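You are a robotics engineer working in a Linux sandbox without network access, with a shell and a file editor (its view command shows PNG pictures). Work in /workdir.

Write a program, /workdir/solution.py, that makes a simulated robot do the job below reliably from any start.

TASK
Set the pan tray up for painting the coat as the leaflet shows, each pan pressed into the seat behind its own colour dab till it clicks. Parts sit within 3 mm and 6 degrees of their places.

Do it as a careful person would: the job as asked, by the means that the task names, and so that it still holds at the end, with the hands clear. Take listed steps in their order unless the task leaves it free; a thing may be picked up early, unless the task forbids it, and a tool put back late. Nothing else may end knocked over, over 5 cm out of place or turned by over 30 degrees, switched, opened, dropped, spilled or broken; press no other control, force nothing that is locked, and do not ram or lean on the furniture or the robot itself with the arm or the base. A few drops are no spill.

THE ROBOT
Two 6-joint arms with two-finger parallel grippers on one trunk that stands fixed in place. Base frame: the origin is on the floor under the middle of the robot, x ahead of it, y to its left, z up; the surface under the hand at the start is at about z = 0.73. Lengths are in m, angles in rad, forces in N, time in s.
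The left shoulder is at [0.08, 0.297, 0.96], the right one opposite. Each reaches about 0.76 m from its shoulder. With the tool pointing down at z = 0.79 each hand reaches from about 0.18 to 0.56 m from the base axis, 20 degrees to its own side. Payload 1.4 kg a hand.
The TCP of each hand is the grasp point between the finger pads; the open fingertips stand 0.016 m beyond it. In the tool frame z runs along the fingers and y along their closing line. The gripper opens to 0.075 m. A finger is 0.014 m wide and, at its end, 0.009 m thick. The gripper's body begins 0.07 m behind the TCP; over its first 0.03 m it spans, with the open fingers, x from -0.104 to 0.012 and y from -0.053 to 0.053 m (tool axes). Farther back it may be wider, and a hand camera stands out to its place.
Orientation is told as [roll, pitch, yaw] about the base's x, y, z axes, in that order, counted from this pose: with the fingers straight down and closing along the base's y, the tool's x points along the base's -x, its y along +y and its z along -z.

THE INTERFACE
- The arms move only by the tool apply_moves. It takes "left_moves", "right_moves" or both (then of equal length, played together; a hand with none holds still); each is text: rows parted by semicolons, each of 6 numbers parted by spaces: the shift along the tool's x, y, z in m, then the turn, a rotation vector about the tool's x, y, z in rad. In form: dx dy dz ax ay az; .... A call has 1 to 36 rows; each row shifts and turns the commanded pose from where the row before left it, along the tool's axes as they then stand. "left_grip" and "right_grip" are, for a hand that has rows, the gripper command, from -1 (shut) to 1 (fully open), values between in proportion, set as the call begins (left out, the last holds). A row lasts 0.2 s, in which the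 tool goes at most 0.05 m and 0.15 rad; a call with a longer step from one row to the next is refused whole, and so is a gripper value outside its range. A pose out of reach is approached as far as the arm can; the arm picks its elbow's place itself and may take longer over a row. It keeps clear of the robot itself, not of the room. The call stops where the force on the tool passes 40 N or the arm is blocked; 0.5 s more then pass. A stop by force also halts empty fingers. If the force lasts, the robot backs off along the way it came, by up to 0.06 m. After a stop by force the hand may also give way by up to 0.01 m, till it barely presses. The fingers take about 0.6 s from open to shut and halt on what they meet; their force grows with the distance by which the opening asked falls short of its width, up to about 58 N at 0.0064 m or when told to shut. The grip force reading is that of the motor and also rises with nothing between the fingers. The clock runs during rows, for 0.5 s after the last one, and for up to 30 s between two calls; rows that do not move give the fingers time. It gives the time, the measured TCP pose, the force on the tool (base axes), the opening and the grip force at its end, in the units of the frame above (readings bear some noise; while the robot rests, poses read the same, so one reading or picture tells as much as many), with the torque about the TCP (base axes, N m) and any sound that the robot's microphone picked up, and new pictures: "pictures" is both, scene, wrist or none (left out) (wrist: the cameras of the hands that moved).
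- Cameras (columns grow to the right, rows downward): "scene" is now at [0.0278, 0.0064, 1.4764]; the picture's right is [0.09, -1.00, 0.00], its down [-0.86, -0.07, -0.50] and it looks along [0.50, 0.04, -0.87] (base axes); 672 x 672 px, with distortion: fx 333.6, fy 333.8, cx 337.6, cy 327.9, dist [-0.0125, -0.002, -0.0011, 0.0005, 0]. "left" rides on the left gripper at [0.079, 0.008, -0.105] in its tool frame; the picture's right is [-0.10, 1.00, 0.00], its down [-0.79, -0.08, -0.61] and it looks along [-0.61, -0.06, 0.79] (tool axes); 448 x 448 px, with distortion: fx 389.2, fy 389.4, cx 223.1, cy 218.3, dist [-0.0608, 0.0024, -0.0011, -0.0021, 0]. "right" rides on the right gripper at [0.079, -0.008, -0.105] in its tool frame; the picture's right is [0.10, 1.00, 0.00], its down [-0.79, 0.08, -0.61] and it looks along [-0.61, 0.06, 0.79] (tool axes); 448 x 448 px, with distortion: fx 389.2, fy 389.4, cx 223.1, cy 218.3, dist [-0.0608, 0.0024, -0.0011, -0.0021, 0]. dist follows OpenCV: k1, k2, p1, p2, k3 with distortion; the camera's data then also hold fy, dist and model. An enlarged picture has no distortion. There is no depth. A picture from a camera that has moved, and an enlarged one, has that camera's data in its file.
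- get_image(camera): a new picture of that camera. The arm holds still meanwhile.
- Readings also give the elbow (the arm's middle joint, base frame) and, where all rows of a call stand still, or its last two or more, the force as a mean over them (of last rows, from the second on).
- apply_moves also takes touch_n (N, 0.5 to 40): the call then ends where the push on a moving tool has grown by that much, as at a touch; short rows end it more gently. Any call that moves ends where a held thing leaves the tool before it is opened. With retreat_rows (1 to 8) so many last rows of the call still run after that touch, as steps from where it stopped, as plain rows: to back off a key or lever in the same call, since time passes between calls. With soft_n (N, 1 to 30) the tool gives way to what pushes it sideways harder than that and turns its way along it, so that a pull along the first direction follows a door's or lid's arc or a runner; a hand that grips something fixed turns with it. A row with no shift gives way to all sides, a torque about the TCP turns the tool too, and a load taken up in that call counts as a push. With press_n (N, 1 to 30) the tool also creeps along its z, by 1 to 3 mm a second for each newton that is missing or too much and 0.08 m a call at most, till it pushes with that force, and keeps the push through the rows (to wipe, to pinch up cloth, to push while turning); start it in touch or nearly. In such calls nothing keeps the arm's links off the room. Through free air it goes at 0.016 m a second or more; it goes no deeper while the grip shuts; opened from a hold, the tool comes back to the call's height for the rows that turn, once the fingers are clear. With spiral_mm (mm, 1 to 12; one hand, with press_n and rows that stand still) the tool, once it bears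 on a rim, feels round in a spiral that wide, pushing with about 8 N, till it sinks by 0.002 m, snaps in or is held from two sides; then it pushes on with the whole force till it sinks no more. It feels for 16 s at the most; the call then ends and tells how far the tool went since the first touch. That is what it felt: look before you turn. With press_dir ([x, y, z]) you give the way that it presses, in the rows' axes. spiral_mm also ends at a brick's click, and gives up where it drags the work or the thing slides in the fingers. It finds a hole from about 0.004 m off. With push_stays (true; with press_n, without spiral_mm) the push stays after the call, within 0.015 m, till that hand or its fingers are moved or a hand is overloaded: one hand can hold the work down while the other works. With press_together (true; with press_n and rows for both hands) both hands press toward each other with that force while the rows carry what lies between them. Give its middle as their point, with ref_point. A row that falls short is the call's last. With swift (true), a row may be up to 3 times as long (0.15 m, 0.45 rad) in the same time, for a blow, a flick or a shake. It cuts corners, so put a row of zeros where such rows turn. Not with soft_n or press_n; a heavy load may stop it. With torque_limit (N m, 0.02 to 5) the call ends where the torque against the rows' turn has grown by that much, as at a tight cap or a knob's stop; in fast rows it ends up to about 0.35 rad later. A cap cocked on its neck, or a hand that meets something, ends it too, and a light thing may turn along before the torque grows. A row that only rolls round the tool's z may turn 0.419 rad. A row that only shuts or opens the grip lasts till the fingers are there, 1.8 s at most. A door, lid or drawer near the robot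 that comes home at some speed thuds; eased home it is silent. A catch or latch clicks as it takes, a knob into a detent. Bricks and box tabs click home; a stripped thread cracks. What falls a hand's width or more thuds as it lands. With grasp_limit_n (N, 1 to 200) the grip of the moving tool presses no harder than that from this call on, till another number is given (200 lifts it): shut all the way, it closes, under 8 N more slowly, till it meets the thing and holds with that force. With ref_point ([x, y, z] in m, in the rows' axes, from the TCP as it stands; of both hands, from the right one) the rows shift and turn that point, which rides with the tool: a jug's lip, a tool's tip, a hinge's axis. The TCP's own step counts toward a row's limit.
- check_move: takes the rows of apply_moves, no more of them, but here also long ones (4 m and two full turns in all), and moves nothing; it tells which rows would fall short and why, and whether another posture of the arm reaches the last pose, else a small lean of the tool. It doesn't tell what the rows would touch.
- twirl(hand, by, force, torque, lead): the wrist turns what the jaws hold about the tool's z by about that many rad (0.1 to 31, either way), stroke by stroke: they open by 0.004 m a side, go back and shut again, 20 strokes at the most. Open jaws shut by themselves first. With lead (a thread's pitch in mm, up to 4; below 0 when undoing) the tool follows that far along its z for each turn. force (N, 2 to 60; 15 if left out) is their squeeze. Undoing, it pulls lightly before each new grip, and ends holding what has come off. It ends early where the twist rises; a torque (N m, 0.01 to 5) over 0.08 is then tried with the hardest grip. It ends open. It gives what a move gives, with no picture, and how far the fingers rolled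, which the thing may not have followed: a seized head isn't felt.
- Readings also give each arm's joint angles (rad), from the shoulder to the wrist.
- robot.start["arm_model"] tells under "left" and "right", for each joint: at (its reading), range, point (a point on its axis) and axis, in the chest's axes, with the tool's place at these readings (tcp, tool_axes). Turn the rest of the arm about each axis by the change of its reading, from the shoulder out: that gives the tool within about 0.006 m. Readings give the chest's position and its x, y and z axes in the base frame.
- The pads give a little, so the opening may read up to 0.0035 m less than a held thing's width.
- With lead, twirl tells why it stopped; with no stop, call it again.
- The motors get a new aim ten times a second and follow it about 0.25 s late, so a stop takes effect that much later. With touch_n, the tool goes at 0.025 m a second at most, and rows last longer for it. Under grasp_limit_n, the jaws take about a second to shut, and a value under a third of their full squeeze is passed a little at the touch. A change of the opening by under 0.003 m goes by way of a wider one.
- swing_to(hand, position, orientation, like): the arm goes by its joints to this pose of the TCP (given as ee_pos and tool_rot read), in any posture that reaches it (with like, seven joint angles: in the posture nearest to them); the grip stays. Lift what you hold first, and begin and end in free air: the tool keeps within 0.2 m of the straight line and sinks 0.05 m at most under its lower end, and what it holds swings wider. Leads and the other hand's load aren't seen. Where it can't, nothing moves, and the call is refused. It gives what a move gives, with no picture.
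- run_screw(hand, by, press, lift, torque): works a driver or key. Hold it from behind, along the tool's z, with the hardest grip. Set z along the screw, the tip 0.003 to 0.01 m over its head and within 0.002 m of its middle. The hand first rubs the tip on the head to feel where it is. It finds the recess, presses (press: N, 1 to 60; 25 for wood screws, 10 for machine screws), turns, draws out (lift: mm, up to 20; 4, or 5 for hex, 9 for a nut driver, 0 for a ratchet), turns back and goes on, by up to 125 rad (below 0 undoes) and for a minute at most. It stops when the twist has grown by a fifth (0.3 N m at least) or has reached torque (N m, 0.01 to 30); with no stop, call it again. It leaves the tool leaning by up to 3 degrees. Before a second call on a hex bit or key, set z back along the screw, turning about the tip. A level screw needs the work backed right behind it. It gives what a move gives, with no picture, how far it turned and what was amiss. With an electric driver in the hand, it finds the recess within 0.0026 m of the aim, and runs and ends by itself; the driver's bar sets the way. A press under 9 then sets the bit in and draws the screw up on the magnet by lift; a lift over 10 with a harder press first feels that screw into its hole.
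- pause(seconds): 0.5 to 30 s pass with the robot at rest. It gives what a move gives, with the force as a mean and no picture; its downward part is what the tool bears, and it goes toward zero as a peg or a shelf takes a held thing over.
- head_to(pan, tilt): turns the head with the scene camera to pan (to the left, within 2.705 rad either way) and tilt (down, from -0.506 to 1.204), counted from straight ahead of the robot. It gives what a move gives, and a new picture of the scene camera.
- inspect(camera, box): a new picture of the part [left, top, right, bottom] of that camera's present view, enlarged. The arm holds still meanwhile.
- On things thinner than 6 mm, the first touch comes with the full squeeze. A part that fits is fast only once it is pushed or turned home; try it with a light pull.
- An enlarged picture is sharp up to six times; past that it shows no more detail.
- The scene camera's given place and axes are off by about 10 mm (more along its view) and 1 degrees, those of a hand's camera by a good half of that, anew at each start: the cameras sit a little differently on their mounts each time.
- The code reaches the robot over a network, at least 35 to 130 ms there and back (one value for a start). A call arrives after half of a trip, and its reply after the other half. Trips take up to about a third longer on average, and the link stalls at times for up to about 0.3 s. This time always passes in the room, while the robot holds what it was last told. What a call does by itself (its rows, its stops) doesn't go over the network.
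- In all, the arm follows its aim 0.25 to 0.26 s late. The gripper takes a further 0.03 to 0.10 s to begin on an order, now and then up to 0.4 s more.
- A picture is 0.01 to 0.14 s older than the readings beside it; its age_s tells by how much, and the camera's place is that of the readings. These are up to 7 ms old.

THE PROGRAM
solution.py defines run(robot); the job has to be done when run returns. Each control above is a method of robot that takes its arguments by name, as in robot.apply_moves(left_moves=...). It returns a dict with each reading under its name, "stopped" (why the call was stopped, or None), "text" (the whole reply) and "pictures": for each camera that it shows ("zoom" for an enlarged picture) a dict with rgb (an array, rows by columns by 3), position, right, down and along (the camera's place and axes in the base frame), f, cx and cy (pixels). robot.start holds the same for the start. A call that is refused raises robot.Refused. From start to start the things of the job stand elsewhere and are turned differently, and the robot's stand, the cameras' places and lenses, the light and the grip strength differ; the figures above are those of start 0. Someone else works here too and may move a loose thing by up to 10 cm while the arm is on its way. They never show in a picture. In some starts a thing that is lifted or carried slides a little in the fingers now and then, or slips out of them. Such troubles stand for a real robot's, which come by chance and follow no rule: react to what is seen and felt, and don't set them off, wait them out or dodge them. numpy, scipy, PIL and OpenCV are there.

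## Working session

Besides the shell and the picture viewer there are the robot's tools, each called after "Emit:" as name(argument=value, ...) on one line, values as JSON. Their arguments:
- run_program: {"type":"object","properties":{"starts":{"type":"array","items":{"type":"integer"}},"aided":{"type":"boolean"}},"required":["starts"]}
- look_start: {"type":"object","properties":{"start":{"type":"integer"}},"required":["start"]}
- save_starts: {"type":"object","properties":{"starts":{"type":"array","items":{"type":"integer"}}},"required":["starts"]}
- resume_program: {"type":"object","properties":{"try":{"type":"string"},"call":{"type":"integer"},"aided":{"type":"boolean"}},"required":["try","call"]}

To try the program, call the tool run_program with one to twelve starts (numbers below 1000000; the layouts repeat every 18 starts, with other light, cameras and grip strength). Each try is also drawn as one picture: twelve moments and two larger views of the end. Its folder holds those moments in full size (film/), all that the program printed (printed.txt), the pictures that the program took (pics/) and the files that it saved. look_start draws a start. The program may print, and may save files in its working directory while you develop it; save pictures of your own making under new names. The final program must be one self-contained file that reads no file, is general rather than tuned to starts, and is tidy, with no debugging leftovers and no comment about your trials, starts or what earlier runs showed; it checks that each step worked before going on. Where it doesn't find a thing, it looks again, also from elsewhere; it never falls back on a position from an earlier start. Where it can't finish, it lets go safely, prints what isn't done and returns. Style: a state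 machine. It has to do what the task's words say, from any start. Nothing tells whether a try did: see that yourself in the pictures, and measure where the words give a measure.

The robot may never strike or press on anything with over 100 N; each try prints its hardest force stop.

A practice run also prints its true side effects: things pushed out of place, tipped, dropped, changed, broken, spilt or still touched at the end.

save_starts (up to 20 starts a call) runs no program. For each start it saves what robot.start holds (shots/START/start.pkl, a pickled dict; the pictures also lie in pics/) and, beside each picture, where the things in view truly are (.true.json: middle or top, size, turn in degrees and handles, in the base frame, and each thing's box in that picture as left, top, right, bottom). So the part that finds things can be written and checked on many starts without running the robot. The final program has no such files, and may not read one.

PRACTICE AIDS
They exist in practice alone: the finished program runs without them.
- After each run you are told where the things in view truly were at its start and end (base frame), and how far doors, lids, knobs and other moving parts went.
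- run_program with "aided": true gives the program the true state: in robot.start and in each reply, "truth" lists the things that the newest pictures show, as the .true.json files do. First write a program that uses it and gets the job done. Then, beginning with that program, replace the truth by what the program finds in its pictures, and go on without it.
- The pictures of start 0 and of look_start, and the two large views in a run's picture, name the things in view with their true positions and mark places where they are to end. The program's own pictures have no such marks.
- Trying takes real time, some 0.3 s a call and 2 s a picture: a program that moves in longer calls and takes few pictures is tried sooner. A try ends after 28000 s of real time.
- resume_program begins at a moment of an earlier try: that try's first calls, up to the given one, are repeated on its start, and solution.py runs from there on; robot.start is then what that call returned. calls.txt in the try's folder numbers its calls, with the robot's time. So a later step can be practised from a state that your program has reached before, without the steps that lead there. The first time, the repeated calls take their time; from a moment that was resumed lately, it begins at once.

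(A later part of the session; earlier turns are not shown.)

View /workdir/runs/002_start0/film.png

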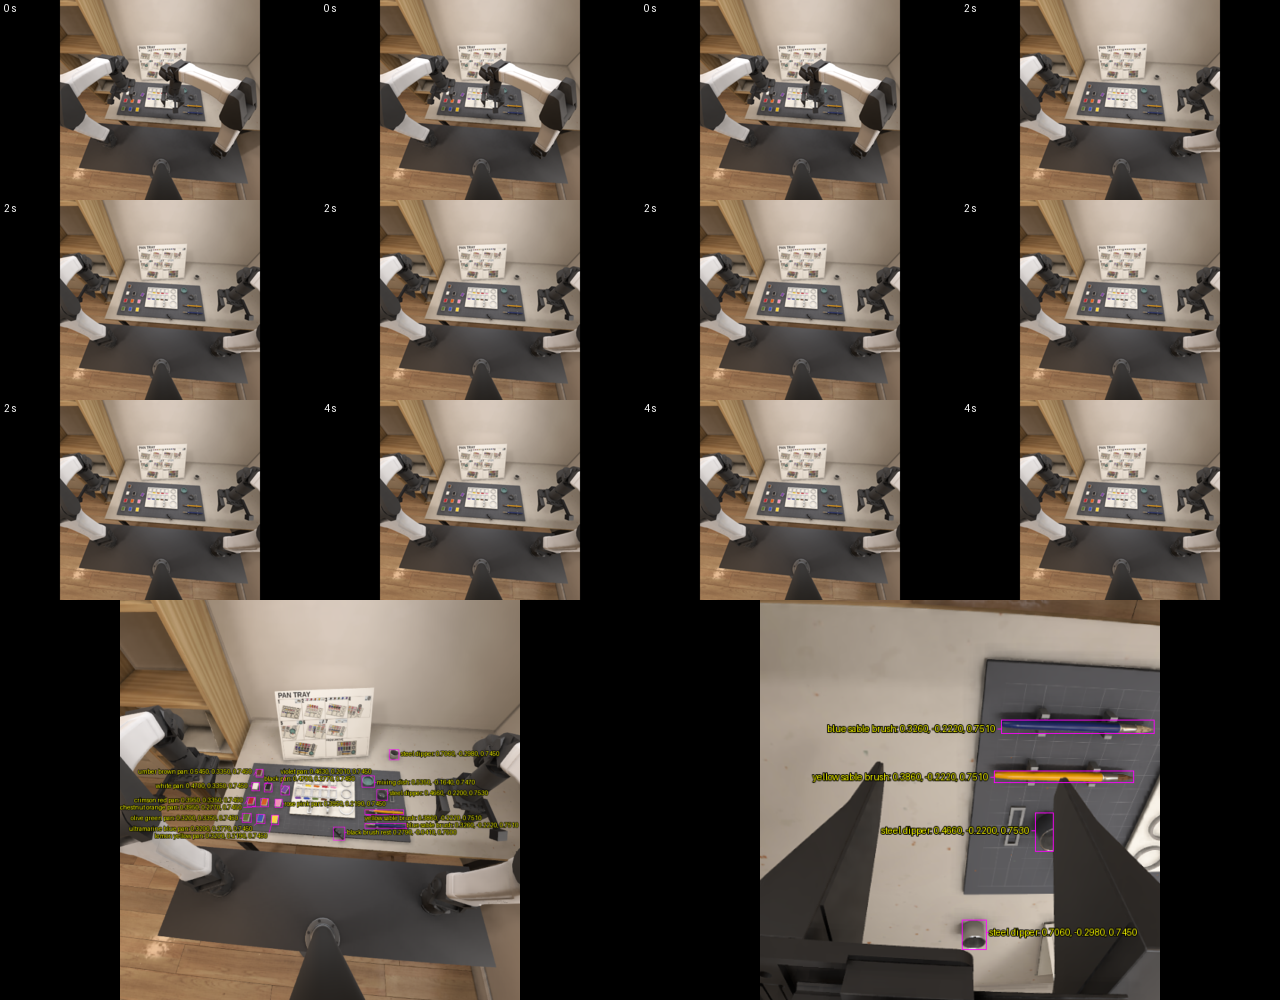

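View /workdir/runs/002_start0/pics/003_zoom.png

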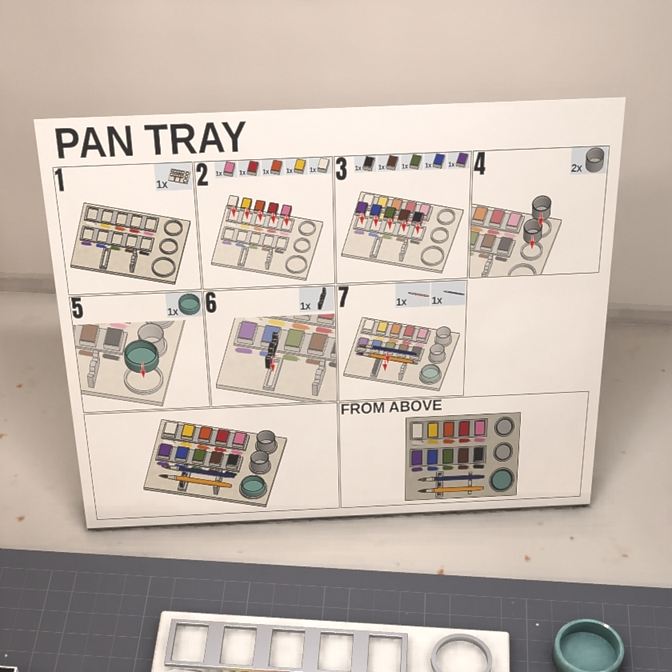

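View /workdir/runs/002_start0/pics/004_zoom.png

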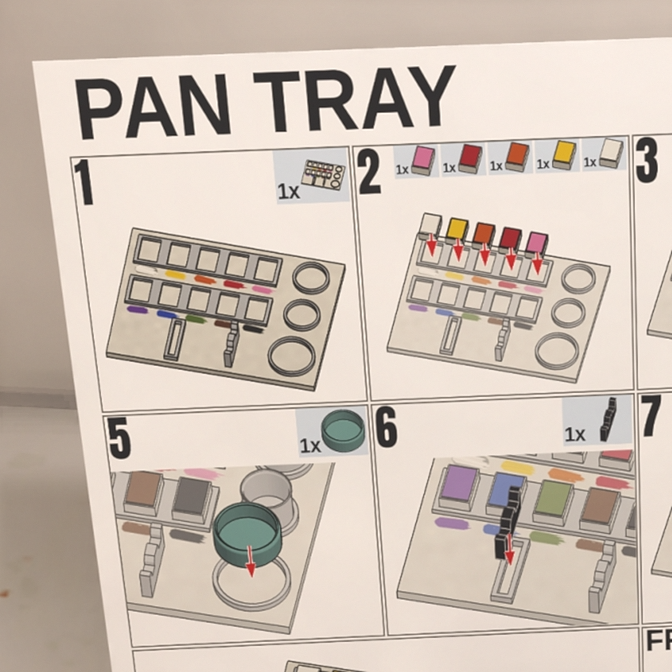

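View /workdir/runs/002_start0/pics/005_zoom.png

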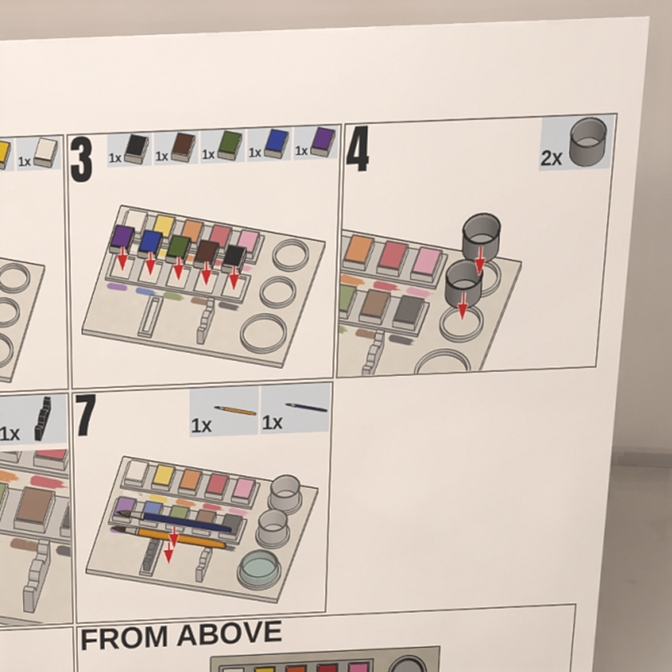

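View /workdir/runs/002_start0/pics/006_zoom.png

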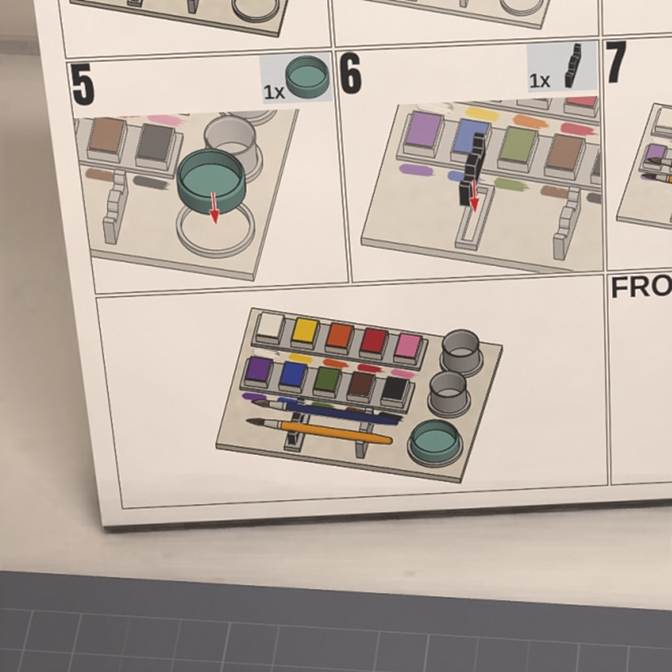

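View /workdir/runs/002_start0/pics/007_zoom.png

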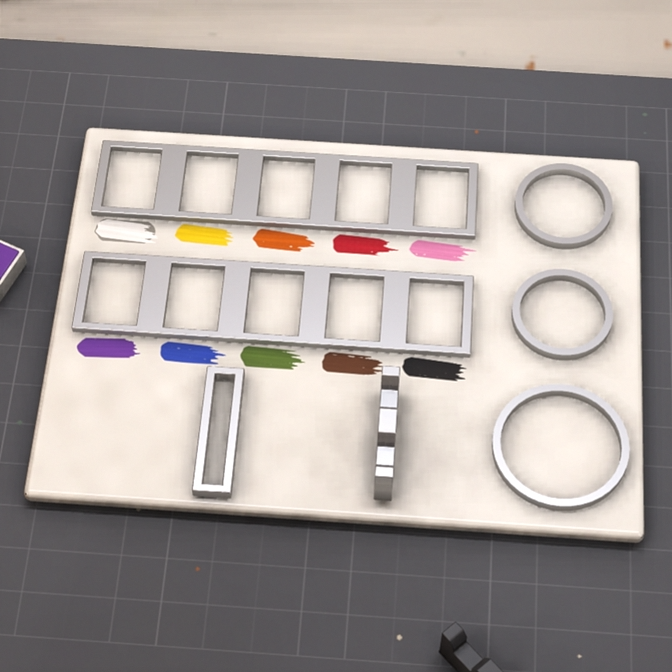

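View /workdir/runs/002_start0/pics/009_zoom.png

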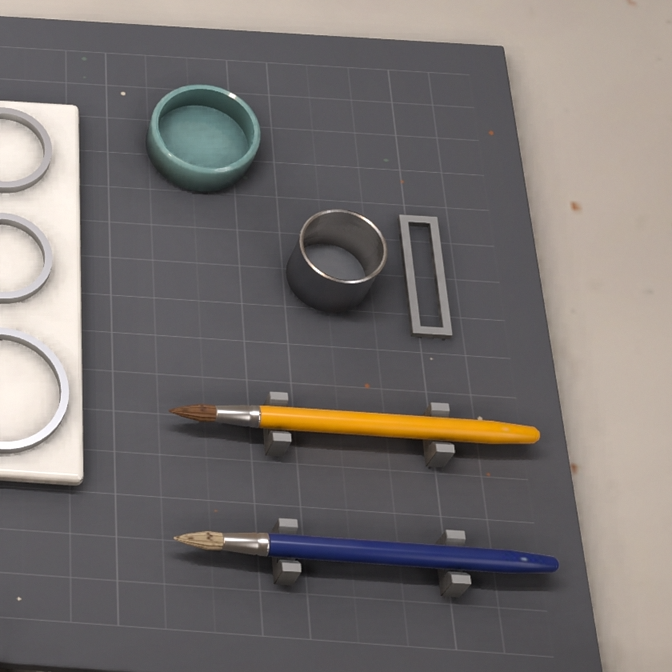

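```bash
cd /workdir; cat > /tmp/ls.py <<'EOF'
import json,pickle
for s in range(18):
    d=pickle.load(open(f'shots/{s}/start.pkl','rb'))
    print('== start',s, d['left_ee_pos'], d['right_ee_pos'], d['chest position'], d['head pan, tilt'], d['pictures']['scene']['position'])
    seen={}
    for c in ('scene','left','right'):
        for t in json.load(open(f'shots/{s}/pics/000_{c}.true.json'))['things']:
            seen[(t['name'],tuple(t['centre']))]=t
    print('; '.join(f"{t['name'].replace(' pan','')} {t['centre']} {t['yaw']:.0f}"+(f" tilt{t['tilt']}" if t['tilt'] else '') for t in seen.values()))
EOF
python3 /tmp/ls.py
python3 - <<'EOF'
from PIL import Image
W=Image.new('RGB',(3*560,3*420))
for k in range(2):
    for i in range(9):
        s=k*9+i
        im=Image.open(f'/workdir/shots/{s}/pics/000_scene.png').crop((130,120,550,435)).resize((560,420),Image.LANCZOS)
        W.paste(im,((i%3)*560,(i//3)*420))
    W.save(f'/tmp/m{k}.png')
EOF
```

```text
== start 0 [0.3038, 0.2502, 0.9566] [0.2706, -0.0326, 0.9571] [0.0001, -0.0, 0.9599] [0.086, 1.049] [0.0278 0.0064 1.4764]
steel dipper [0.466, -0.22, 0.753] 25; mixing dish [0.535, -0.164, 0.747] -10; black brush rest [0.279, -0.041, 0.75] -45; blue sable brush [0.326, -0.222, 0.751] -180 tilt90; yellow sable brush [0.386, -0.222, 0.751] -180 tilt90; olive green [0.32, 0.335, 0.745] -90; ultramarine blue [0.32, 0.277, 0.745] -90; lemon yellow [0.32, 0.219, 0.745] -90; crimson red [0.395, 0.335, 0.745] -90; chestnut orange [0.395, 0.277, 0.745] -90; rose pink [0.395, 0.219, 0.745] -90; white [0.47, 0.335, 0.745] -90; black [0.47, 0.277, 0.745] -90; violet [0.463, 0.201, 0.745] -112; umber brown [0.545, 0.335, 0.745] -90; pan tray [0.45, 0.03, 0.755] -90
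== start 1 [0.2609, 0.587, 0.9569] [0.271, -0.0423, 0.9807] [0.0001, -0.0, 0.9601] [-0.04, 1.037] [ 0.029  -0.003   1.4773]
steel dipper [0.53, -0.309, 0.753] -16; mixing dish [0.357, -0.064, 0.744] -125 tilt13; black brush rest [0.685, -0.03, 0.75] 156; blue sable brush [0.426, -0.222, 0.751] -180 tilt90; yellow sable brush [0.486, -0.222, 0.751] -180 tilt90; olive green [0.44, 0.335, 0.745] -94; ultramarine blue [0.42, 0.277, 0.745] -90; lemon yellow [0.42, 0.219, 0.745] -90; crimson red [0.495, 0.335, 0.745] -90; chestnut orange [0.495, 0.277, 0.745] -90; rose pink [0.495, 0.219, 0.745] -90; white [0.59, 0.335, 0.745] 177; black [0.57, 0.277, 0.745] -90; violet [0.57, 0.219, 0.745] -90; umber brown [0.642, 0.352, 0.745] 84; pan tray work mat [0.54, 0.03, 0.742] -90
== start 2 [0.1789, 0.5279, 0.9894] [0.2725, -0.0098, 0.9565] [0.0, -0.0001, 0.96] [0.171, 0.998] [0.0308 0.0132 1.4802]
steel dipper [0.495, -0.137, 0.753] -16; mixing dish [0.34, 0.191, 0.747] -50; black brush rest [0.727, -0.168, 0.742] -85; blue sable brush [0.376, -0.122, 0.751] 180 tilt90; yellow sable brush [0.436, -0.122, 0.751] 180 tilt90; olive green [0.37, 0.435, 0.745] -90; ultramarine blue [0.37, 0.377, 0.745] -90; lemon yellow [0.37, 0.319, 0.745] -90; crimson red [0.445, 0.435, 0.745] -90; chestnut orange [0.445, 0.377, 0.745] -90; rose pink [0.445, 0.319, 0.745] -90; white [0.52, 0.435, 0.745] -90; black [0.52, 0.377, 0.745] -90; violet [0.52, 0.319, 0.745] -90; umber brown [0.582, 0.419, 0.745] 150; pan tray work mat [0.49, 0.13, 0.742] -90
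== start 3 [0.2509, 0.5933, 0.9571] [0.2717, -0.0403, 0.9566] [0.0001, 0.0002, 0.96] [0.059, 0.969] [0.0339 0.0047 1.4825]
steel dipper [0.633, -0.122, 0.753] 88; mixing dish [0.358, -0.127, 0.744] 162 tilt13; black brush rest [0.569, -0.309, 0.742] -178; blue sable brush [0.426, -0.172, 0.751] -180 tilt90; yellow sable brush [0.486, -0.172, 0.751] -180 tilt90; olive green [0.42, 0.385, 0.745] -90; ultramarine blue [0.42, 0.327, 0.745] -90; lemon yellow [0.42, 0.269, 0.745] -90; crimson red [0.495, 0.385, 0.745] -90; chestnut orange [0.478, 0.331, 0.745] -11; rose pink [0.495, 0.269, 0.745] -90; white [0.582, 0.373, 0.745] -134; black [0.57, 0.327, 0.745] -90; violet [0.57, 0.269, 0.745] -90; umber brown [0.645, 0.385, 0.745] -90; pan tray work mat [0.54, 0.08, 0.742] -90
== start 4 [0.2327, 0.4938, 0.9967] [0.3192, -0.0948, 0.9562] [0.0, 0.0001, 0.9599] [0.023, 0.885] [0.0399 0.0019 1.4895]
steel dipper [0.593, -0.391, 0.745] -11; mixing dish [0.577, -0.28, 0.747] -4; black brush rest [0.408, -0.086, 0.75] -52; blue sable brush [0.426, -0.272, 0.751] 180 tilt90; yellow sable brush [0.486, -0.272, 0.751] 180 tilt90; olive green [0.42, 0.285, 0.745] -90; ultramarine blue [0.42, 0.227, 0.745] -90; lemon yellow [0.407, 0.17, 0.745] -169; crimson red [0.495, 0.285, 0.745] -90; chestnut orange [0.495, 0.227, 0.745] -90; rose pink [0.51, 0.162, 0.745] -157; white [0.57, 0.285, 0.745] -90; black [0.57, 0.227, 0.745] -90; violet [0.584, 0.162, 0.745] -49; umber brown [0.655, 0.269, 0.745] -76; pan tray work mat [0.54, -0.02, 0.742] -90
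== start 5 [0.2405, 0.599, 0.9572] [0.2703, -0.0414, 0.956] [-0.0002, -0.0001, 0.96] [0.171, 1.147] [0.019  0.0112 1.4694]
steel dipper [0.363, -0.085, 0.751] -172 tilt27; mixing dish [0.586, -0.115, 0.747] -40; blue sable brush [0.426, -0.172, 0.751] -180 tilt90; yellow sable brush [0.486, -0.172, 0.751] -180 tilt90; olive green [0.42, 0.385, 0.745] -90; ultramarine blue [0.419, 0.336, 0.745] 31; lemon yellow [0.42, 0.269, 0.745] -90; crimson red [0.495, 0.385, 0.745] -90; chestnut orange [0.495, 0.327, 0.745] -90; rose pink [0.495, 0.269, 0.745] -90; white [0.57, 0.385, 0.745] -90; black [0.585, 0.322, 0.745] 147; violet [0.57, 0.269, 0.745] -90; umber brown [0.657, 0.397, 0.745] -26; pan tray work mat [0.54, 0.08, 0.742] -90; pan tray [0.55, 0.08, 0.755] -90
== start 6 [0.1849, 0.5237, 0.9804] [0.2735, -0.0029, 0.956] [-0.0002, 0.0001, 0.96] [0.096, 1.065] [0.0265 0.0071 1.4753]
steel dipper [0.327, -0.02, 0.753] 159; steel dipper [0.607, -0.123, 0.753] 18; mixing dish [0.309, -0.178, 0.745] 150 tilt14; blue sable brush [0.376, -0.172, 0.751] -180 tilt90; yellow sable brush [0.436, -0.172, 0.751] -180 tilt90; olive green [0.37, 0.385, 0.745] -90; ultramarine blue [0.37, 0.327, 0.745] -90; lemon yellow [0.37, 0.269, 0.745] -90; crimson red [0.445, 0.385, 0.745] -90; chestnut orange [0.445, 0.327, 0.745] -90; rose pink [0.445, 0.269, 0.745] -90; white [0.52, 0.385, 0.745] -90; black [0.533, 0.34, 0.745] 92; violet [0.53, 0.255, 0.745] 43; umber brown [0.6, 0.365, 0.745] 120; pan tray work mat [0.49, 0.08, 0.742] -90
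== start 7 [0.3249, 0.2993, 1.0157] [0.2722, -0.011, 0.9569] [0.0001, 0.0, 0.9601] [-0.021, 1.119] [ 2.2300e-02 -1.3000e-03  1.4713e+00]
steel dipper [0.498, -0.336, 0.749] -67 tilt15; steel dipper [0.493, -0.221, 0.753] 47; mixing dish [0.399, -0.184, 0.747] 64; black brush rest [0.294, -0.34, 0.746] 141 tilt11; blue sable brush [0.276, -0.222, 0.751] 180 tilt90; yellow sable brush [0.336, -0.222, 0.751] 180 tilt90; olive green [0.27, 0.335, 0.745] -90; ultramarine blue [0.263, 0.288, 0.745] 127; lemon yellow [0.27, 0.219, 0.745] -90; crimson red [0.345, 0.335, 0.745] -90; chestnut orange [0.345, 0.277, 0.745] -90; rose pink [0.345, 0.219, 0.745] -90; white [0.42, 0.335, 0.745] -90; black [0.42, 0.277, 0.745] -90; violet [0.42, 0.219, 0.745] -90; umber brown [0.5, 0.353, 0.745] 51
== start 8 [0.2357, 0.4928, 0.9972] [0.264, -0.0771, 1.0101] [0.0001, 0.0001, 0.9601] [0.014, 1.201] [1.5400e-02 9.0000e-04 1.4661e+00]
steel dipper [0.538, -0.38, 0.75] -131 tilt21; steel dipper [0.293, -0.107, 0.753] 134; mixing dish [0.276, -0.194, 0.747] -170; black brush rest [0.453, -0.267, 0.75] 48; blue sable brush [0.326, -0.272, 0.751] 180 tilt90; yellow sable brush [0.386, -0.272, 0.751] 180 tilt90; olive green [0.32, 0.285, 0.745] -90; ultramarine blue [0.34, 0.239, 0.745] -22; lemon yellow [0.32, 0.169, 0.745] -90; crimson red [0.395, 0.285, 0.745] -90; chestnut orange [0.395, 0.227, 0.745] -90; rose pink [0.395, 0.169, 0.745] -90; white [0.453, 0.285, 0.745] -120; black [0.47, 0.227, 0.745] -90; violet [0.457, 0.163, 0.745] -40; umber brown [0.545, 0.285, 0.745] -90
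== start 9 [0.3356, 0.2701, 0.9834] [0.2719, -0.0208, 0.9572] [-0.0, 0.0001, 0.96] [0.152, 1.063] [0.0261 0.0111 1.4753]
steel dipper [0.57, -0.277, 0.751] -136 tilt27; mixing dish [0.514, -0.134, 0.747] -19; black brush rest [0.482, -0.264, 0.75] 12; blue sable brush [0.326, -0.172, 0.751] -180 tilt90; yellow sable brush [0.386, -0.172, 0.751] -180 tilt90; olive green [0.32, 0.385, 0.745] -90; ultramarine blue [0.32, 0.327, 0.745] -90; lemon yellow [0.32, 0.269, 0.745] -90; crimson red [0.395, 0.385, 0.745] -90; chestnut orange [0.395, 0.327, 0.745] -90; rose pink [0.41, 0.282, 0.745] 103; white [0.47, 0.385, 0.745] -90; black [0.484, 0.345, 0.745] 83; violet [0.47, 0.269, 0.745] -90; umber brown [0.545, 0.385, 0.745] -90; pan tray [0.45, 0.08, 0.755] -90
== start 10 [0.2493, 0.4802, 0.9928] [0.317, -0.1027, 0.9568] [-0.0001, 0.0001, 0.9599] [-0.131, 0.97] [ 0.0332 -0.0104  1.4823]
steel dipper [0.504, -0.439, 0.745] 32; steel dipper [0.674, -0.279, 0.75] 72 tilt17; mixing dish [0.304, -0.248, 0.744] -92 tilt12; blue sable brush [0.376, -0.272, 0.751] 180 tilt90; yellow sable brush [0.436, -0.272, 0.751] 180 tilt90; olive green [0.37, 0.285, 0.745] -90; ultramarine blue [0.37, 0.227, 0.745] -90; lemon yellow [0.37, 0.169, 0.745] -90; crimson red [0.445, 0.285, 0.745] -90; chestnut orange [0.431, 0.218, 0.745] 158; rose pink [0.445, 0.169, 0.745] -90; white [0.52, 0.285, 0.745] -90; black [0.52, 0.227, 0.745] -90; violet [0.531, 0.179, 0.745] -52; umber brown [0.613, 0.277, 0.745] 38; pan tray [0.5, -0.02, 0.755] -90
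== start 11 [0.3068, 0.2496, 1.0106] [0.2718, -0.0215, 0.9567] [0.0, 0.0002, 0.96] [-0.017, 1.03] [ 2.9500e-02 -1.2000e-03  1.4778e+00]
steel dipper [0.355, -0.067, 0.749] -158 tilt16; steel dipper [0.356, -0.26, 0.749] -42 tilt17; mixing dish [0.555, -0.174, 0.747] -150; blue sable brush [0.426, -0.222, 0.751] -180 tilt90; yellow sable brush [0.486, -0.222, 0.751] -180 tilt90; olive green [0.42, 0.335, 0.745] -90; ultramarine blue [0.415, 0.286, 0.745] 160; lemon yellow [0.402, 0.22, 0.745] 152; crimson red [0.495, 0.335, 0.745] -90; chestnut orange [0.495, 0.277, 0.745] -90; rose pink [0.495, 0.219, 0.745] -90; white [0.559, 0.355, 0.745] -104; black [0.57, 0.277, 0.745] -90; violet [0.558, 0.229, 0.745] -71; umber brown [0.645, 0.335, 0.745] -90; pan tray work mat [0.54, 0.03, 0.742] -90
== start 12 [0.3435, 0.3187, 0.9867] [0.2687, -0.0022, 0.9573] [-0.0001, -0.0001, 0.9601] [0.019, 1.115] [2.2600e-02 1.4000e-03 1.4716e+00]
steel dipper [0.459, -0.219, 0.753] -73; mixing dish [0.389, -0.334, 0.744] 60 tilt13; black brush rest [0.258, -0.35, 0.742] -137; blue sable brush [0.226, -0.222, 0.751] 180 tilt90; yellow sable brush [0.286, -0.222, 0.751] 180 tilt90; olive green [0.22, 0.335, 0.745] -90; ultramarine blue [0.22, 0.277, 0.745] -90; lemon yellow [0.22, 0.219, 0.745] -90; crimson red [0.295, 0.335, 0.745] -90; chestnut orange [0.295, 0.277, 0.745] -90; rose pink [0.276, 0.231, 0.745] 47; white [0.37, 0.335, 0.745] -90; black [0.37, 0.277, 0.745] -90; violet [0.37, 0.219, 0.745] -90; umber brown [0.427, 0.315, 0.745] 135; pan tray [0.35, 0.03, 0.755] -90
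== start 13 [0.341, 0.3315, 0.9563] [0.271, 0.0177, 0.9575] [0.0, -0.0001, 0.96] [0.08, 1.168] [0.0181 0.0052 1.4682]
steel dipper [0.397, -0.154, 0.753] -24; steel dipper [0.209, -0.164, 0.75] -55 tilt20; mixing dish [0.503, -0.32, 0.739] -2; black brush rest [0.39, -0.29, 0.747] 10 tilt11; blue sable brush [0.276, -0.172, 0.751] 180 tilt90; yellow sable brush [0.336, -0.172, 0.751] 180 tilt90; olive green [0.27, 0.385, 0.745] -90; ultramarine blue [0.27, 0.327, 0.745] -90; lemon yellow [0.27, 0.269, 0.745] -90; crimson red [0.345, 0.385, 0.745] -90; chestnut orange [0.345, 0.327, 0.745] -90; rose pink [0.33, 0.267, 0.745] -99; white [0.42, 0.385, 0.745] -90; black [0.431, 0.327, 0.745] -159; violet [0.42, 0.269, 0.745] -90; umber brown [0.488, 0.392, 0.745] -138
== start 14 [0.2844, 0.27, 0.9828] [0.2723, -0.0113, 0.9568] [-0.0003, -0.0001, 0.96] [0.087, 1.082] [0.0251 0.0062 1.4739]
steel dipper [0.368, -0.314, 0.745] 19; mixing dish [0.275, 0.055, 0.747] -51; black brush rest [0.574, -0.169, 0.75] -24; blue sable brush [0.326, -0.172, 0.751] 180 tilt90; yellow sable brush [0.386, -0.172, 0.751] 180 tilt90; olive green [0.32, 0.385, 0.745] -90; ultramarine blue [0.32, 0.327, 0.745] -90; lemon yellow [0.32, 0.269, 0.745] -90; crimson red [0.395, 0.385, 0.745] -90; chestnut orange [0.395, 0.327, 0.745] -90; rose pink [0.395, 0.269, 0.745] -90; white [0.47, 0.385, 0.745] -90; black [0.47, 0.327, 0.745] -90; violet [0.47, 0.269, 0.745] -90; pan tray [0.45, 0.08, 0.755] -90; pan tray work mat [0.44, 0.08, 0.742] -90
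== start 15 [0.3079, 0.2448, 1.0238] [0.2659, -0.0621, 1.0109] [0.0002, 0.0, 0.96] [-0.047, 0.96] [ 0.0346 -0.0038  1.4833]
steel dipper [0.546, -0.403, 0.745] -112; mixing dish [0.608, -0.202, 0.747] -81; black brush rest [0.397, -0.095, 0.75] 64; blue sable brush [0.426, -0.222, 0.751] -180 tilt90; yellow sable brush [0.486, -0.222, 0.751] -180 tilt90; olive green [0.42, 0.335, 0.745] -90; ultramarine blue [0.42, 0.277, 0.745] -90; lemon yellow [0.417, 0.207, 0.745] 53; crimson red [0.495, 0.335, 0.745] -90; chestnut orange [0.475, 0.275, 0.745] 52; rose pink [0.495, 0.219, 0.745] -90; white [0.551, 0.335, 0.745] -148; black [0.57, 0.277, 0.745] -90; violet [0.57, 0.219, 0.745] -90; umber brown [0.645, 0.335, 0.745] -90; pan tray work mat [0.54, 0.03, 0.742] -90
== start 16 [0.3205, 0.2317, 0.9573] [0.3149, -0.1107, 0.9567] [-0.0002, -0.0, 0.9599] [-0.241, 1.037] [ 0.0269 -0.0179  1.4773]
steel dipper [0.383, -0.444, 0.745] -27; mixing dish [0.265, -0.057, 0.746] -23 tilt18; black brush rest [0.552, -0.455, 0.742] -148; blue sable brush [0.326, -0.272, 0.751] 180 tilt90; yellow sable brush [0.386, -0.272, 0.751] 180 tilt90; olive green [0.32, 0.285, 0.745] -90; ultramarine blue [0.32, 0.227, 0.745] -90; lemon yellow [0.32, 0.169, 0.745] -90; crimson red [0.395, 0.285, 0.745] -90; chestnut orange [0.412, 0.223, 0.745] -159; rose pink [0.395, 0.169, 0.745] -90; white [0.47, 0.285, 0.745] -90; black [0.482, 0.223, 0.745] -167; violet [0.47, 0.169, 0.745] -90; umber brown [0.545, 0.285, 0.745] -90; pan tray [0.45, -0.02, 0.755] -90
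== start 17 [0.3055, 0.2519, 0.9565] [0.2635, -0.0745, 1.0137] [0.0001, -0.0001, 0.96] [-0.115, 1.08] [ 0.0251 -0.0082  1.474 ]
steel dipper [0.456, -0.363, 0.753] 106; steel dipper [0.527, -0.332, 0.753] -87; mixing dish [0.665, -0.317, 0.739] 133; black brush rest [0.328, -0.149, 0.75] -167; blue sable brush [0.326, -0.272, 0.751] -180 tilt90; yellow sable brush [0.386, -0.272, 0.751] -180 tilt90; olive green [0.301, 0.269, 0.745] 84; ultramarine blue [0.32, 0.227, 0.745] -90; lemon yellow [0.32, 0.169, 0.745] -90; crimson red [0.395, 0.285, 0.745] -90; chestnut orange [0.401, 0.214, 0.745] 104; rose pink [0.395, 0.169, 0.745] -90; white [0.47, 0.285, 0.745] -90; black [0.47, 0.227, 0.745] -90; violet [0.47, 0.169, 0.745] -90; umber brown [0.545, 0.285, 0.745] -90
```

View /tmp/m0.png

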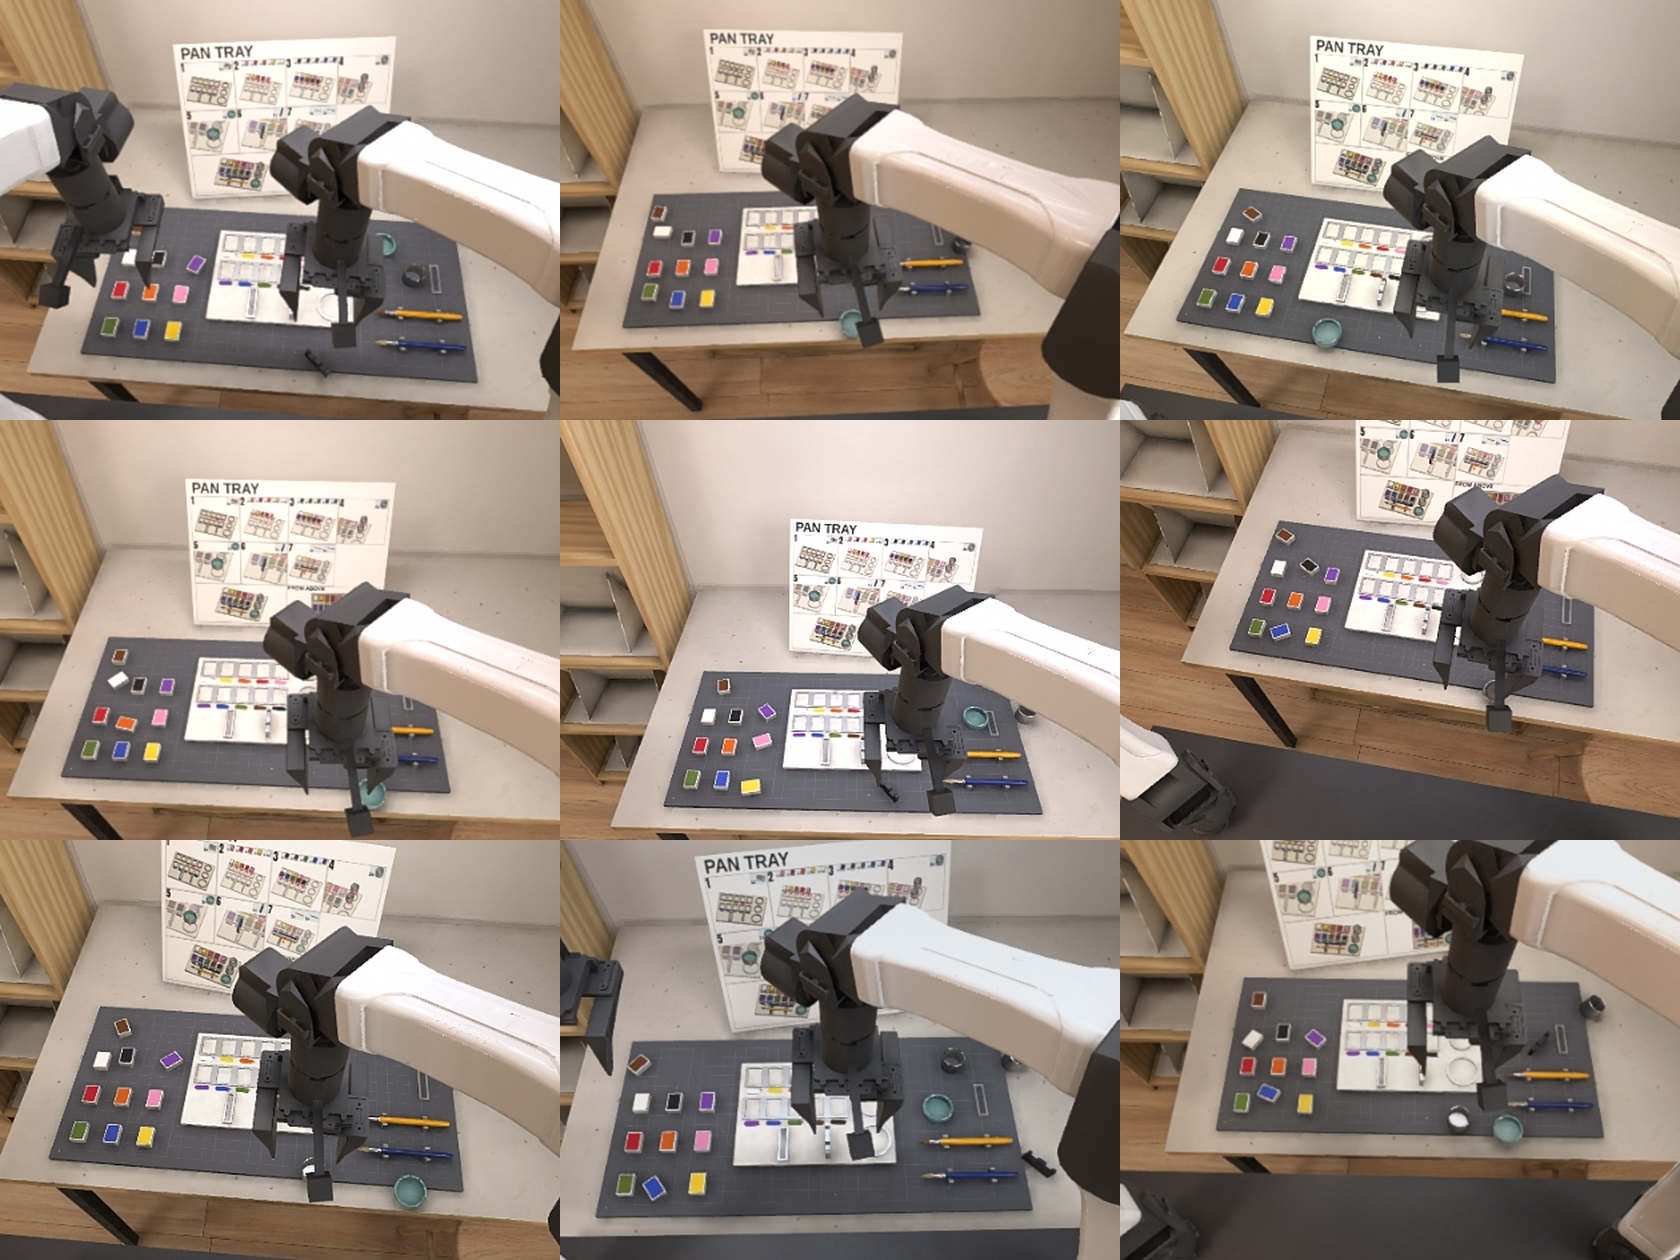

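View /tmp/m1.png

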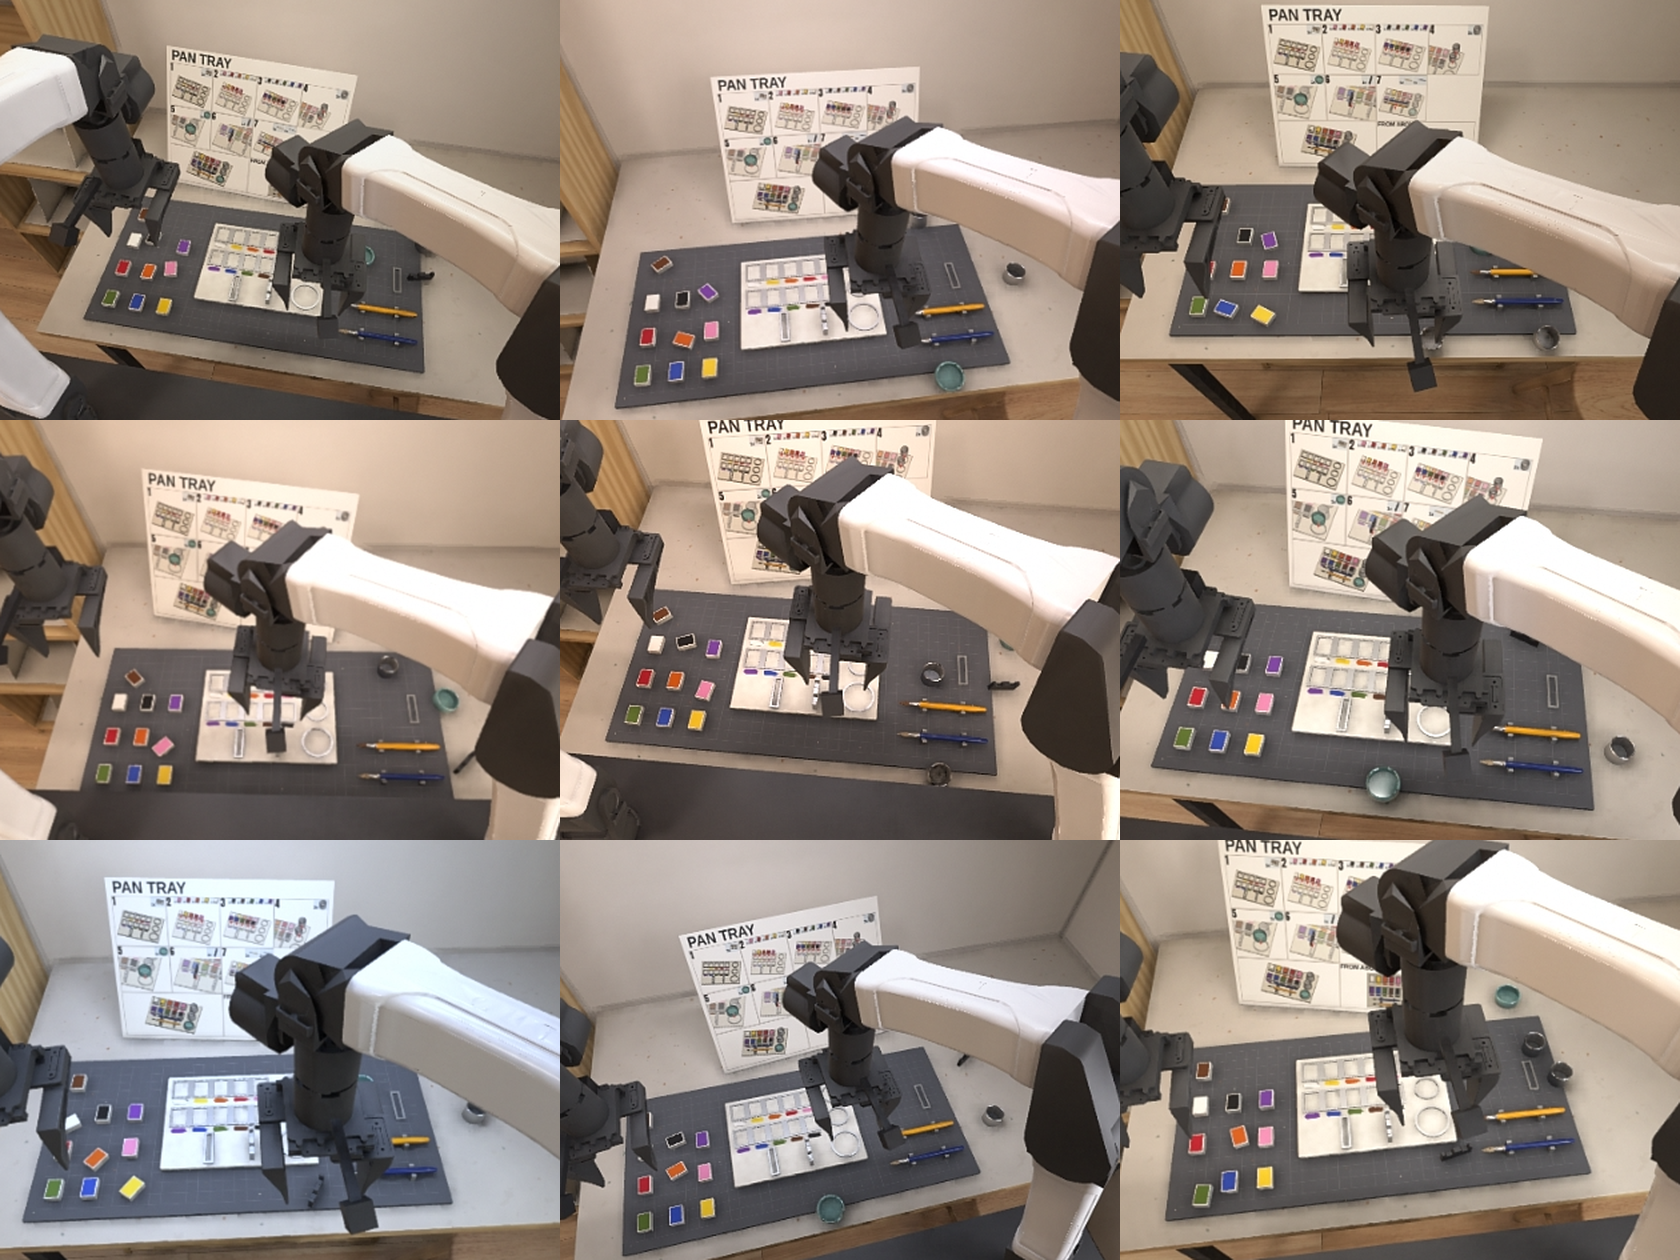

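```bash
mkdir -p /workdir/dev && cd /workdir/dev && python3 -c "
import cv2,scipy,numpy,PIL,sys;print(cv2.__version__,scipy.__version__,numpy.__version__,PIL.__version__,sys.version)"; pip list 2>/dev/null | head -40
cat > kin0.py <<'EOF'
import pickle,numpy as np
from scipy.spatial.transform import Rotation as Rot
for s in (0,1,5):
  d=pickle.load(open(f'/workdir/shots/{s}/start.pkl','rb'))
  for h in ('left','right'):
    m=d['arm_model'][h]
    P=np.array(m['point']);A=np.array(m['axis']);q=np.array(m['at'])
    tcp=np.array(m['tcp']);R=np.array(m['tool_axes']).T
    qz=np.array([0,0,0,0,0,np.pi/2,0])
    for i in range(7):
        if i==2: continue
        Rm=Rot.from_rotvec(A[i]/np.linalg.norm(A[i])*(qz[i]-q[i])).as_matrix()
        for j in range(i+1,7):
            P[j]=P[i]+Rm@(P[j]-P[i]);A[j]=Rm@A[j]
        tcp=P[i]+Rm@(tcp-P[i]);R=Rm@R
    print(s,h,np.round(P,4).tolist(),np.round(A,3).tolist(),np.round(tcp,4),np.round(R,3).tolist())
EOF
python3 kin0.py; cat ../runs/002_start0/calls.txt
```

```text
4.12.0 1.16.1 2.3.5 12.3.0 3.13.15 (main, Aug  5 2026, 12:25:43) [GCC 15.3.0]
0 left [[0.06, 0.3, -0.0409], [0.08, 0.3, 0.0], [0.08, 0.3, 0.0], [0.08, 0.3, 0.264], [0.02, 0.2999, 0.509], [-0.0195, 0.3, 0.5829], [0.0201, 0.3, 0.6183]] [[0.0, 0.0, -1.0], [-0.0, 1.0, 0.0], [0.0, 0.0, 0.0], [-0.0, 1.0, -0.0], [-0.0, 1.0, -0.0], [-1.0, -0.0, 0.0], [-0.0, 0.0, -1.0]] [0.0641 0.3    0.7493] [[1.0, -0.0, 0.0], [0.0, 1.0, -0.0], [-0.0, 0.0, 1.0]]
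0 right [[0.06, -0.3, -0.0409], [0.08, -0.2999, 0.0], [0.08, -0.2999, 0.0], [0.08, -0.3, 0.264], [0.02, -0.3, 0.509], [-0.0195, -0.3, 0.5831], [0.02, -0.3, 0.6183]] [[0.0, 0.0, 1.0], [-0.0, 1.0, 0.0], [0.0, 0.0, 0.0], [-0.0, 1.0, -0.0], [-0.0, 1.0, -0.0], [1.0, 0.0, -0.0], [0.0, 0.0, 1.0]] [ 0.064  -0.3     0.7493] [[1.0, -0.0, 0.0], [0.0, 1.0, 0.0], [-0.0, -0.0, 1.0]]
1 left [[0.06, 0.3, -0.0409], [0.08, 0.2999, 0.0], [0.08, 0.2999, 0.0], [0.08, 0.2999, 0.264], [0.02, 0.2999, 0.509], [-0.0195, 0.3, 0.5831], [0.0199, 0.3, 0.6183]] [[0.0, 0.0, -1.0], [0.0, 1.0, 0.0], [0.0, 0.0, 0.0], [0.0, 1.0, 0.0], [0.0, 1.0, 0.0], [-1.0, 0.0, -0.0], [0.0, -0.0, -1.0]] [0.064  0.3    0.7494] [[1.0, 0.0, -0.0], [-0.0, 1.0, 0.0], [0.0, -0.0, 1.0]]
1 right [[0.06, -0.3, -0.0409], [0.08, -0.2999, 0.0], [0.08, -0.2999, 0.0], [0.0801, -0.3, 0.264], [0.0201, -0.2999, 0.5089], [-0.0194, -0.3001, 0.5829], [0.0201, -0.3, 0.6181]] [[0.0, 0.0, 1.0], [-0.0, 1.0, 0.0], [0.0, 0.0, 0.0], [-0.0, 1.0, -0.0], [-0.0, 1.0, -0.0], [1.0, 0.0, -0.0], [0.0, -0.0, 1.0]] [ 0.0642 -0.3     0.7492] [[1.0, -0.0, 0.0], [0.0, 1.0, -0.0], [-0.0, 0.0, 1.0]]
5 left [[0.06, 0.3, -0.0409], [0.08, 0.3, 0.0], [0.08, 0.3, 0.0], [0.08, 0.3, 0.264], [0.02, 0.2999, 0.5089], [-0.0195, 0.3001, 0.5829], [0.02, 0.3, 0.6182]] [[0.0, 0.0, -1.0], [-0.0, 1.0, 0.0], [0.0, 0.0, 0.0], [-0.0, 1.0, 0.0], [-0.0, 1.0, -0.0], [-1.0, -0.0, 0.0], [-0.0, -0.0, -1.0]] [0.0641 0.3    0.7492] [[1.0, -0.0, 0.0], [0.0, 1.0, 0.0], [-0.0, -0.0, 1.0]]
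5 right [[0.06, -0.3, -0.0409], [0.08, -0.3, 0.0], [0.08, -0.3, 0.0], [0.08, -0.2999, 0.264], [0.0201, -0.2999, 0.509], [-0.0194, -0.3, 0.583], [0.0201, -0.3, 0.6183]] [[0.0, 0.0, 1.0], [0.0, 1.0, 0.0], [0.0, 0.0, 0.0], [0.0, 1.0, -0.0], [0.0, 1.0, 0.0], [1.0, -0.0, -0.0], [0.0, 0.0, 1.0]] [ 0.0641 -0.3     0.7493] [[1.0, 0.0, 0.0], [-0.0, 1.0, 0.0], [-0.0, -0.0, 1.0]]
1 0.1 s inspect
2 2.5 s apply_moves
3 2.7 s inspect
4 2.9 s inspect
5 3.0 s inspect
6 3.2 s inspect
7 3.4 s inspect
8 3.6 s inspect
9 3.8 s inspect
```

```bash
cd /workdir/dev && cat > kin.py <<'EOF'
import numpy as np
from scipy.spatial.transform import Rotation as Rot
R0=np.diag([-1.,1,-1])
def toolR(yaw,lean=0,side=0):
    return Rot.from_euler('z',yaw).as_matrix()@Rot.from_euler('y',-lean).as_matrix()@Rot.from_euler('x',side).as_matrix()@R0
def ik(hand,p,R):
    base=np.array([0.06,0.3 if hand=='left' else -0.3,0.96])
    w2=p-0.044*R[:,0]-0.1663*R[:,2]-base
    az=np.arctan2(w2[1],w2[0])
    Rz=Rot.from_euler('z',-az).as_matrix()
    Rl=Rz@R; w=Rz@w2
    z=Rl[:,2]
    phi=np.arctan2(z[0],z[2])%(2*np.pi)
    d=np.array([np.sin(phi),0,np.cos(phi)])
    w1=w-0.074*d-np.array([0.02,0,0])
    D=np.hypot(w1[0],w1[2])
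    L1,L2,off=0.264,0.25224,np.arctan2(0.06,0.245)
    c=(D*D-L1*L1-L2*L2)/(2*L1*L2)
    if abs(c)>1: return None,D
    e=np.arccos(c)
    q1=np.arctan2(w1[0],w1[2])-np.arctan2(L2*np.sin(e),L1+L2*np.cos(e))
    q3=e+off; q4=phi-q1-q3
    M=Rot.from_euler('y',-phi).as_matrix()@Rl
    q5=np.arctan2(-M[1,2],M[2,2]); q6=np.arctan2(-M[0,1],M[0,0])
    return np.array([az,q1,q3,q4,q5,q6]),D
def ok(q):
    return q is not None and -1.5<q[1]<2.0 and q[2]<3.0 and abs(q[3])<1.5 and abs(q[4])<1.5 and abs(q[5])<2.0
if __name__=='__main__':
    print(ik('left',np.array([0.3038,0.2502,0.9566]),R0))
    for tx,ty in [(0.55,-0.02),(0.55,0.03),(0.55,0.08),(0.5,0.13),(0.5,-0.02),(0.45,0.03),(0.35,0.03)]:
        print('tray',tx,ty)
        for nm,dx,dys in (('back',0.07,[0.108,0.07,0.032,-0.006,-0.044]),('front',0.005,[0.108,0.07,0.032,-0.006,-0.044]),('dip',0.068,[-0.1]),('dip',0.01,[-0.1]),('dish',-0.055,[-0.1])):
            out=[]
            for dy in dys:
                p=np.array([tx+dx,ty+dy,0.765])
                s=''
                for h in ('left','right'):
                    best=None
                    for lean in range(0,70):
                        q,D=ik(h,p,toolR(0,np.radians(lean)))
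                        if ok(q) and D<0.508: best=lean;break
                    s+=f'{h[0]}{best} '
                out.append(s)
            print('  ',nm,' | '.join(out))
EOF
python3 kin.py
```

```text
(array([-0.1713402 ,  0.08041285,  1.83479852,  1.22638129, -0.        ,
       -0.1713402 ]), np.float64(0.36075949943390107))
tray 0.55 -0.02
   back l29 r60  | l34 r50  | l39 r43  | l45 r37  | l54 r32 
   front l14 r43  | l18 r34  | l24 r27  | l30 r22  | l37 r17 
   dip lNone r26 
   dip l53 r12 
   dish l37 r0 
tray 0.55 0.03
   back l25 rNone  | l28 r64  | l32 r53  | l37 r45  | l43 r39 
   front l10 r57  | l13 r46  | l17 r37  | l22 r29  | l28 r23 
   dip l55 r31 
   dip l40 r17 
   dish l25 r2 
tray 0.55 0.08
   back l22 rNone  | l24 rNone  | l27 r69  | l31 r56  | l35 r47 
   front l7 rNone  | l9 r62  | l12 r49  | l16 r39  | l20 r32 
   dip l44 r37 
   dip l30 r24 
   dish l15 r9 
tray 0.5 0.13
   back l8 rNone  | l9 rNone  | l12 rNone  | l14 r57  | l18 r46 
   front l0 rNone  | l0 rNone  | l0 r53  | l0 r41  | l3 r31 
   dip l24 r34 
   dip l11 r20 
   dish l0 r5 
tray 0.5 -0.02
   back l18 r46  | l22 r38  | l27 r31  | l33 r25  | l41 r20 
   front l2 r31  | l7 r23  | l12 r16  | l18 r10  | l26 r5 
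   dip l55 r14 
   dip l41 r0 
   dish l26 r0 
tray 0.45 0.03
   back l1 r48  | l5 r38  | l9 r29  | l14 r21  | l20 r15 
   front l0 r34  | l0 r23  | l0 r14  | l0 r6  | l5 r0 
   dip l30 r7 
   dip l17 r0 
   dish l2 r0 
tray 0.35 0.03
   back l0 r26  | l0 r15  | l0 r6  | l0 r0  | l0 r0 
   front l0 r12  | l0 r0  | l0 r0  | l0 r0  | l0 r0 
   dip l7 r0 
   dip l0 r0 
   dish l0 r0 
```

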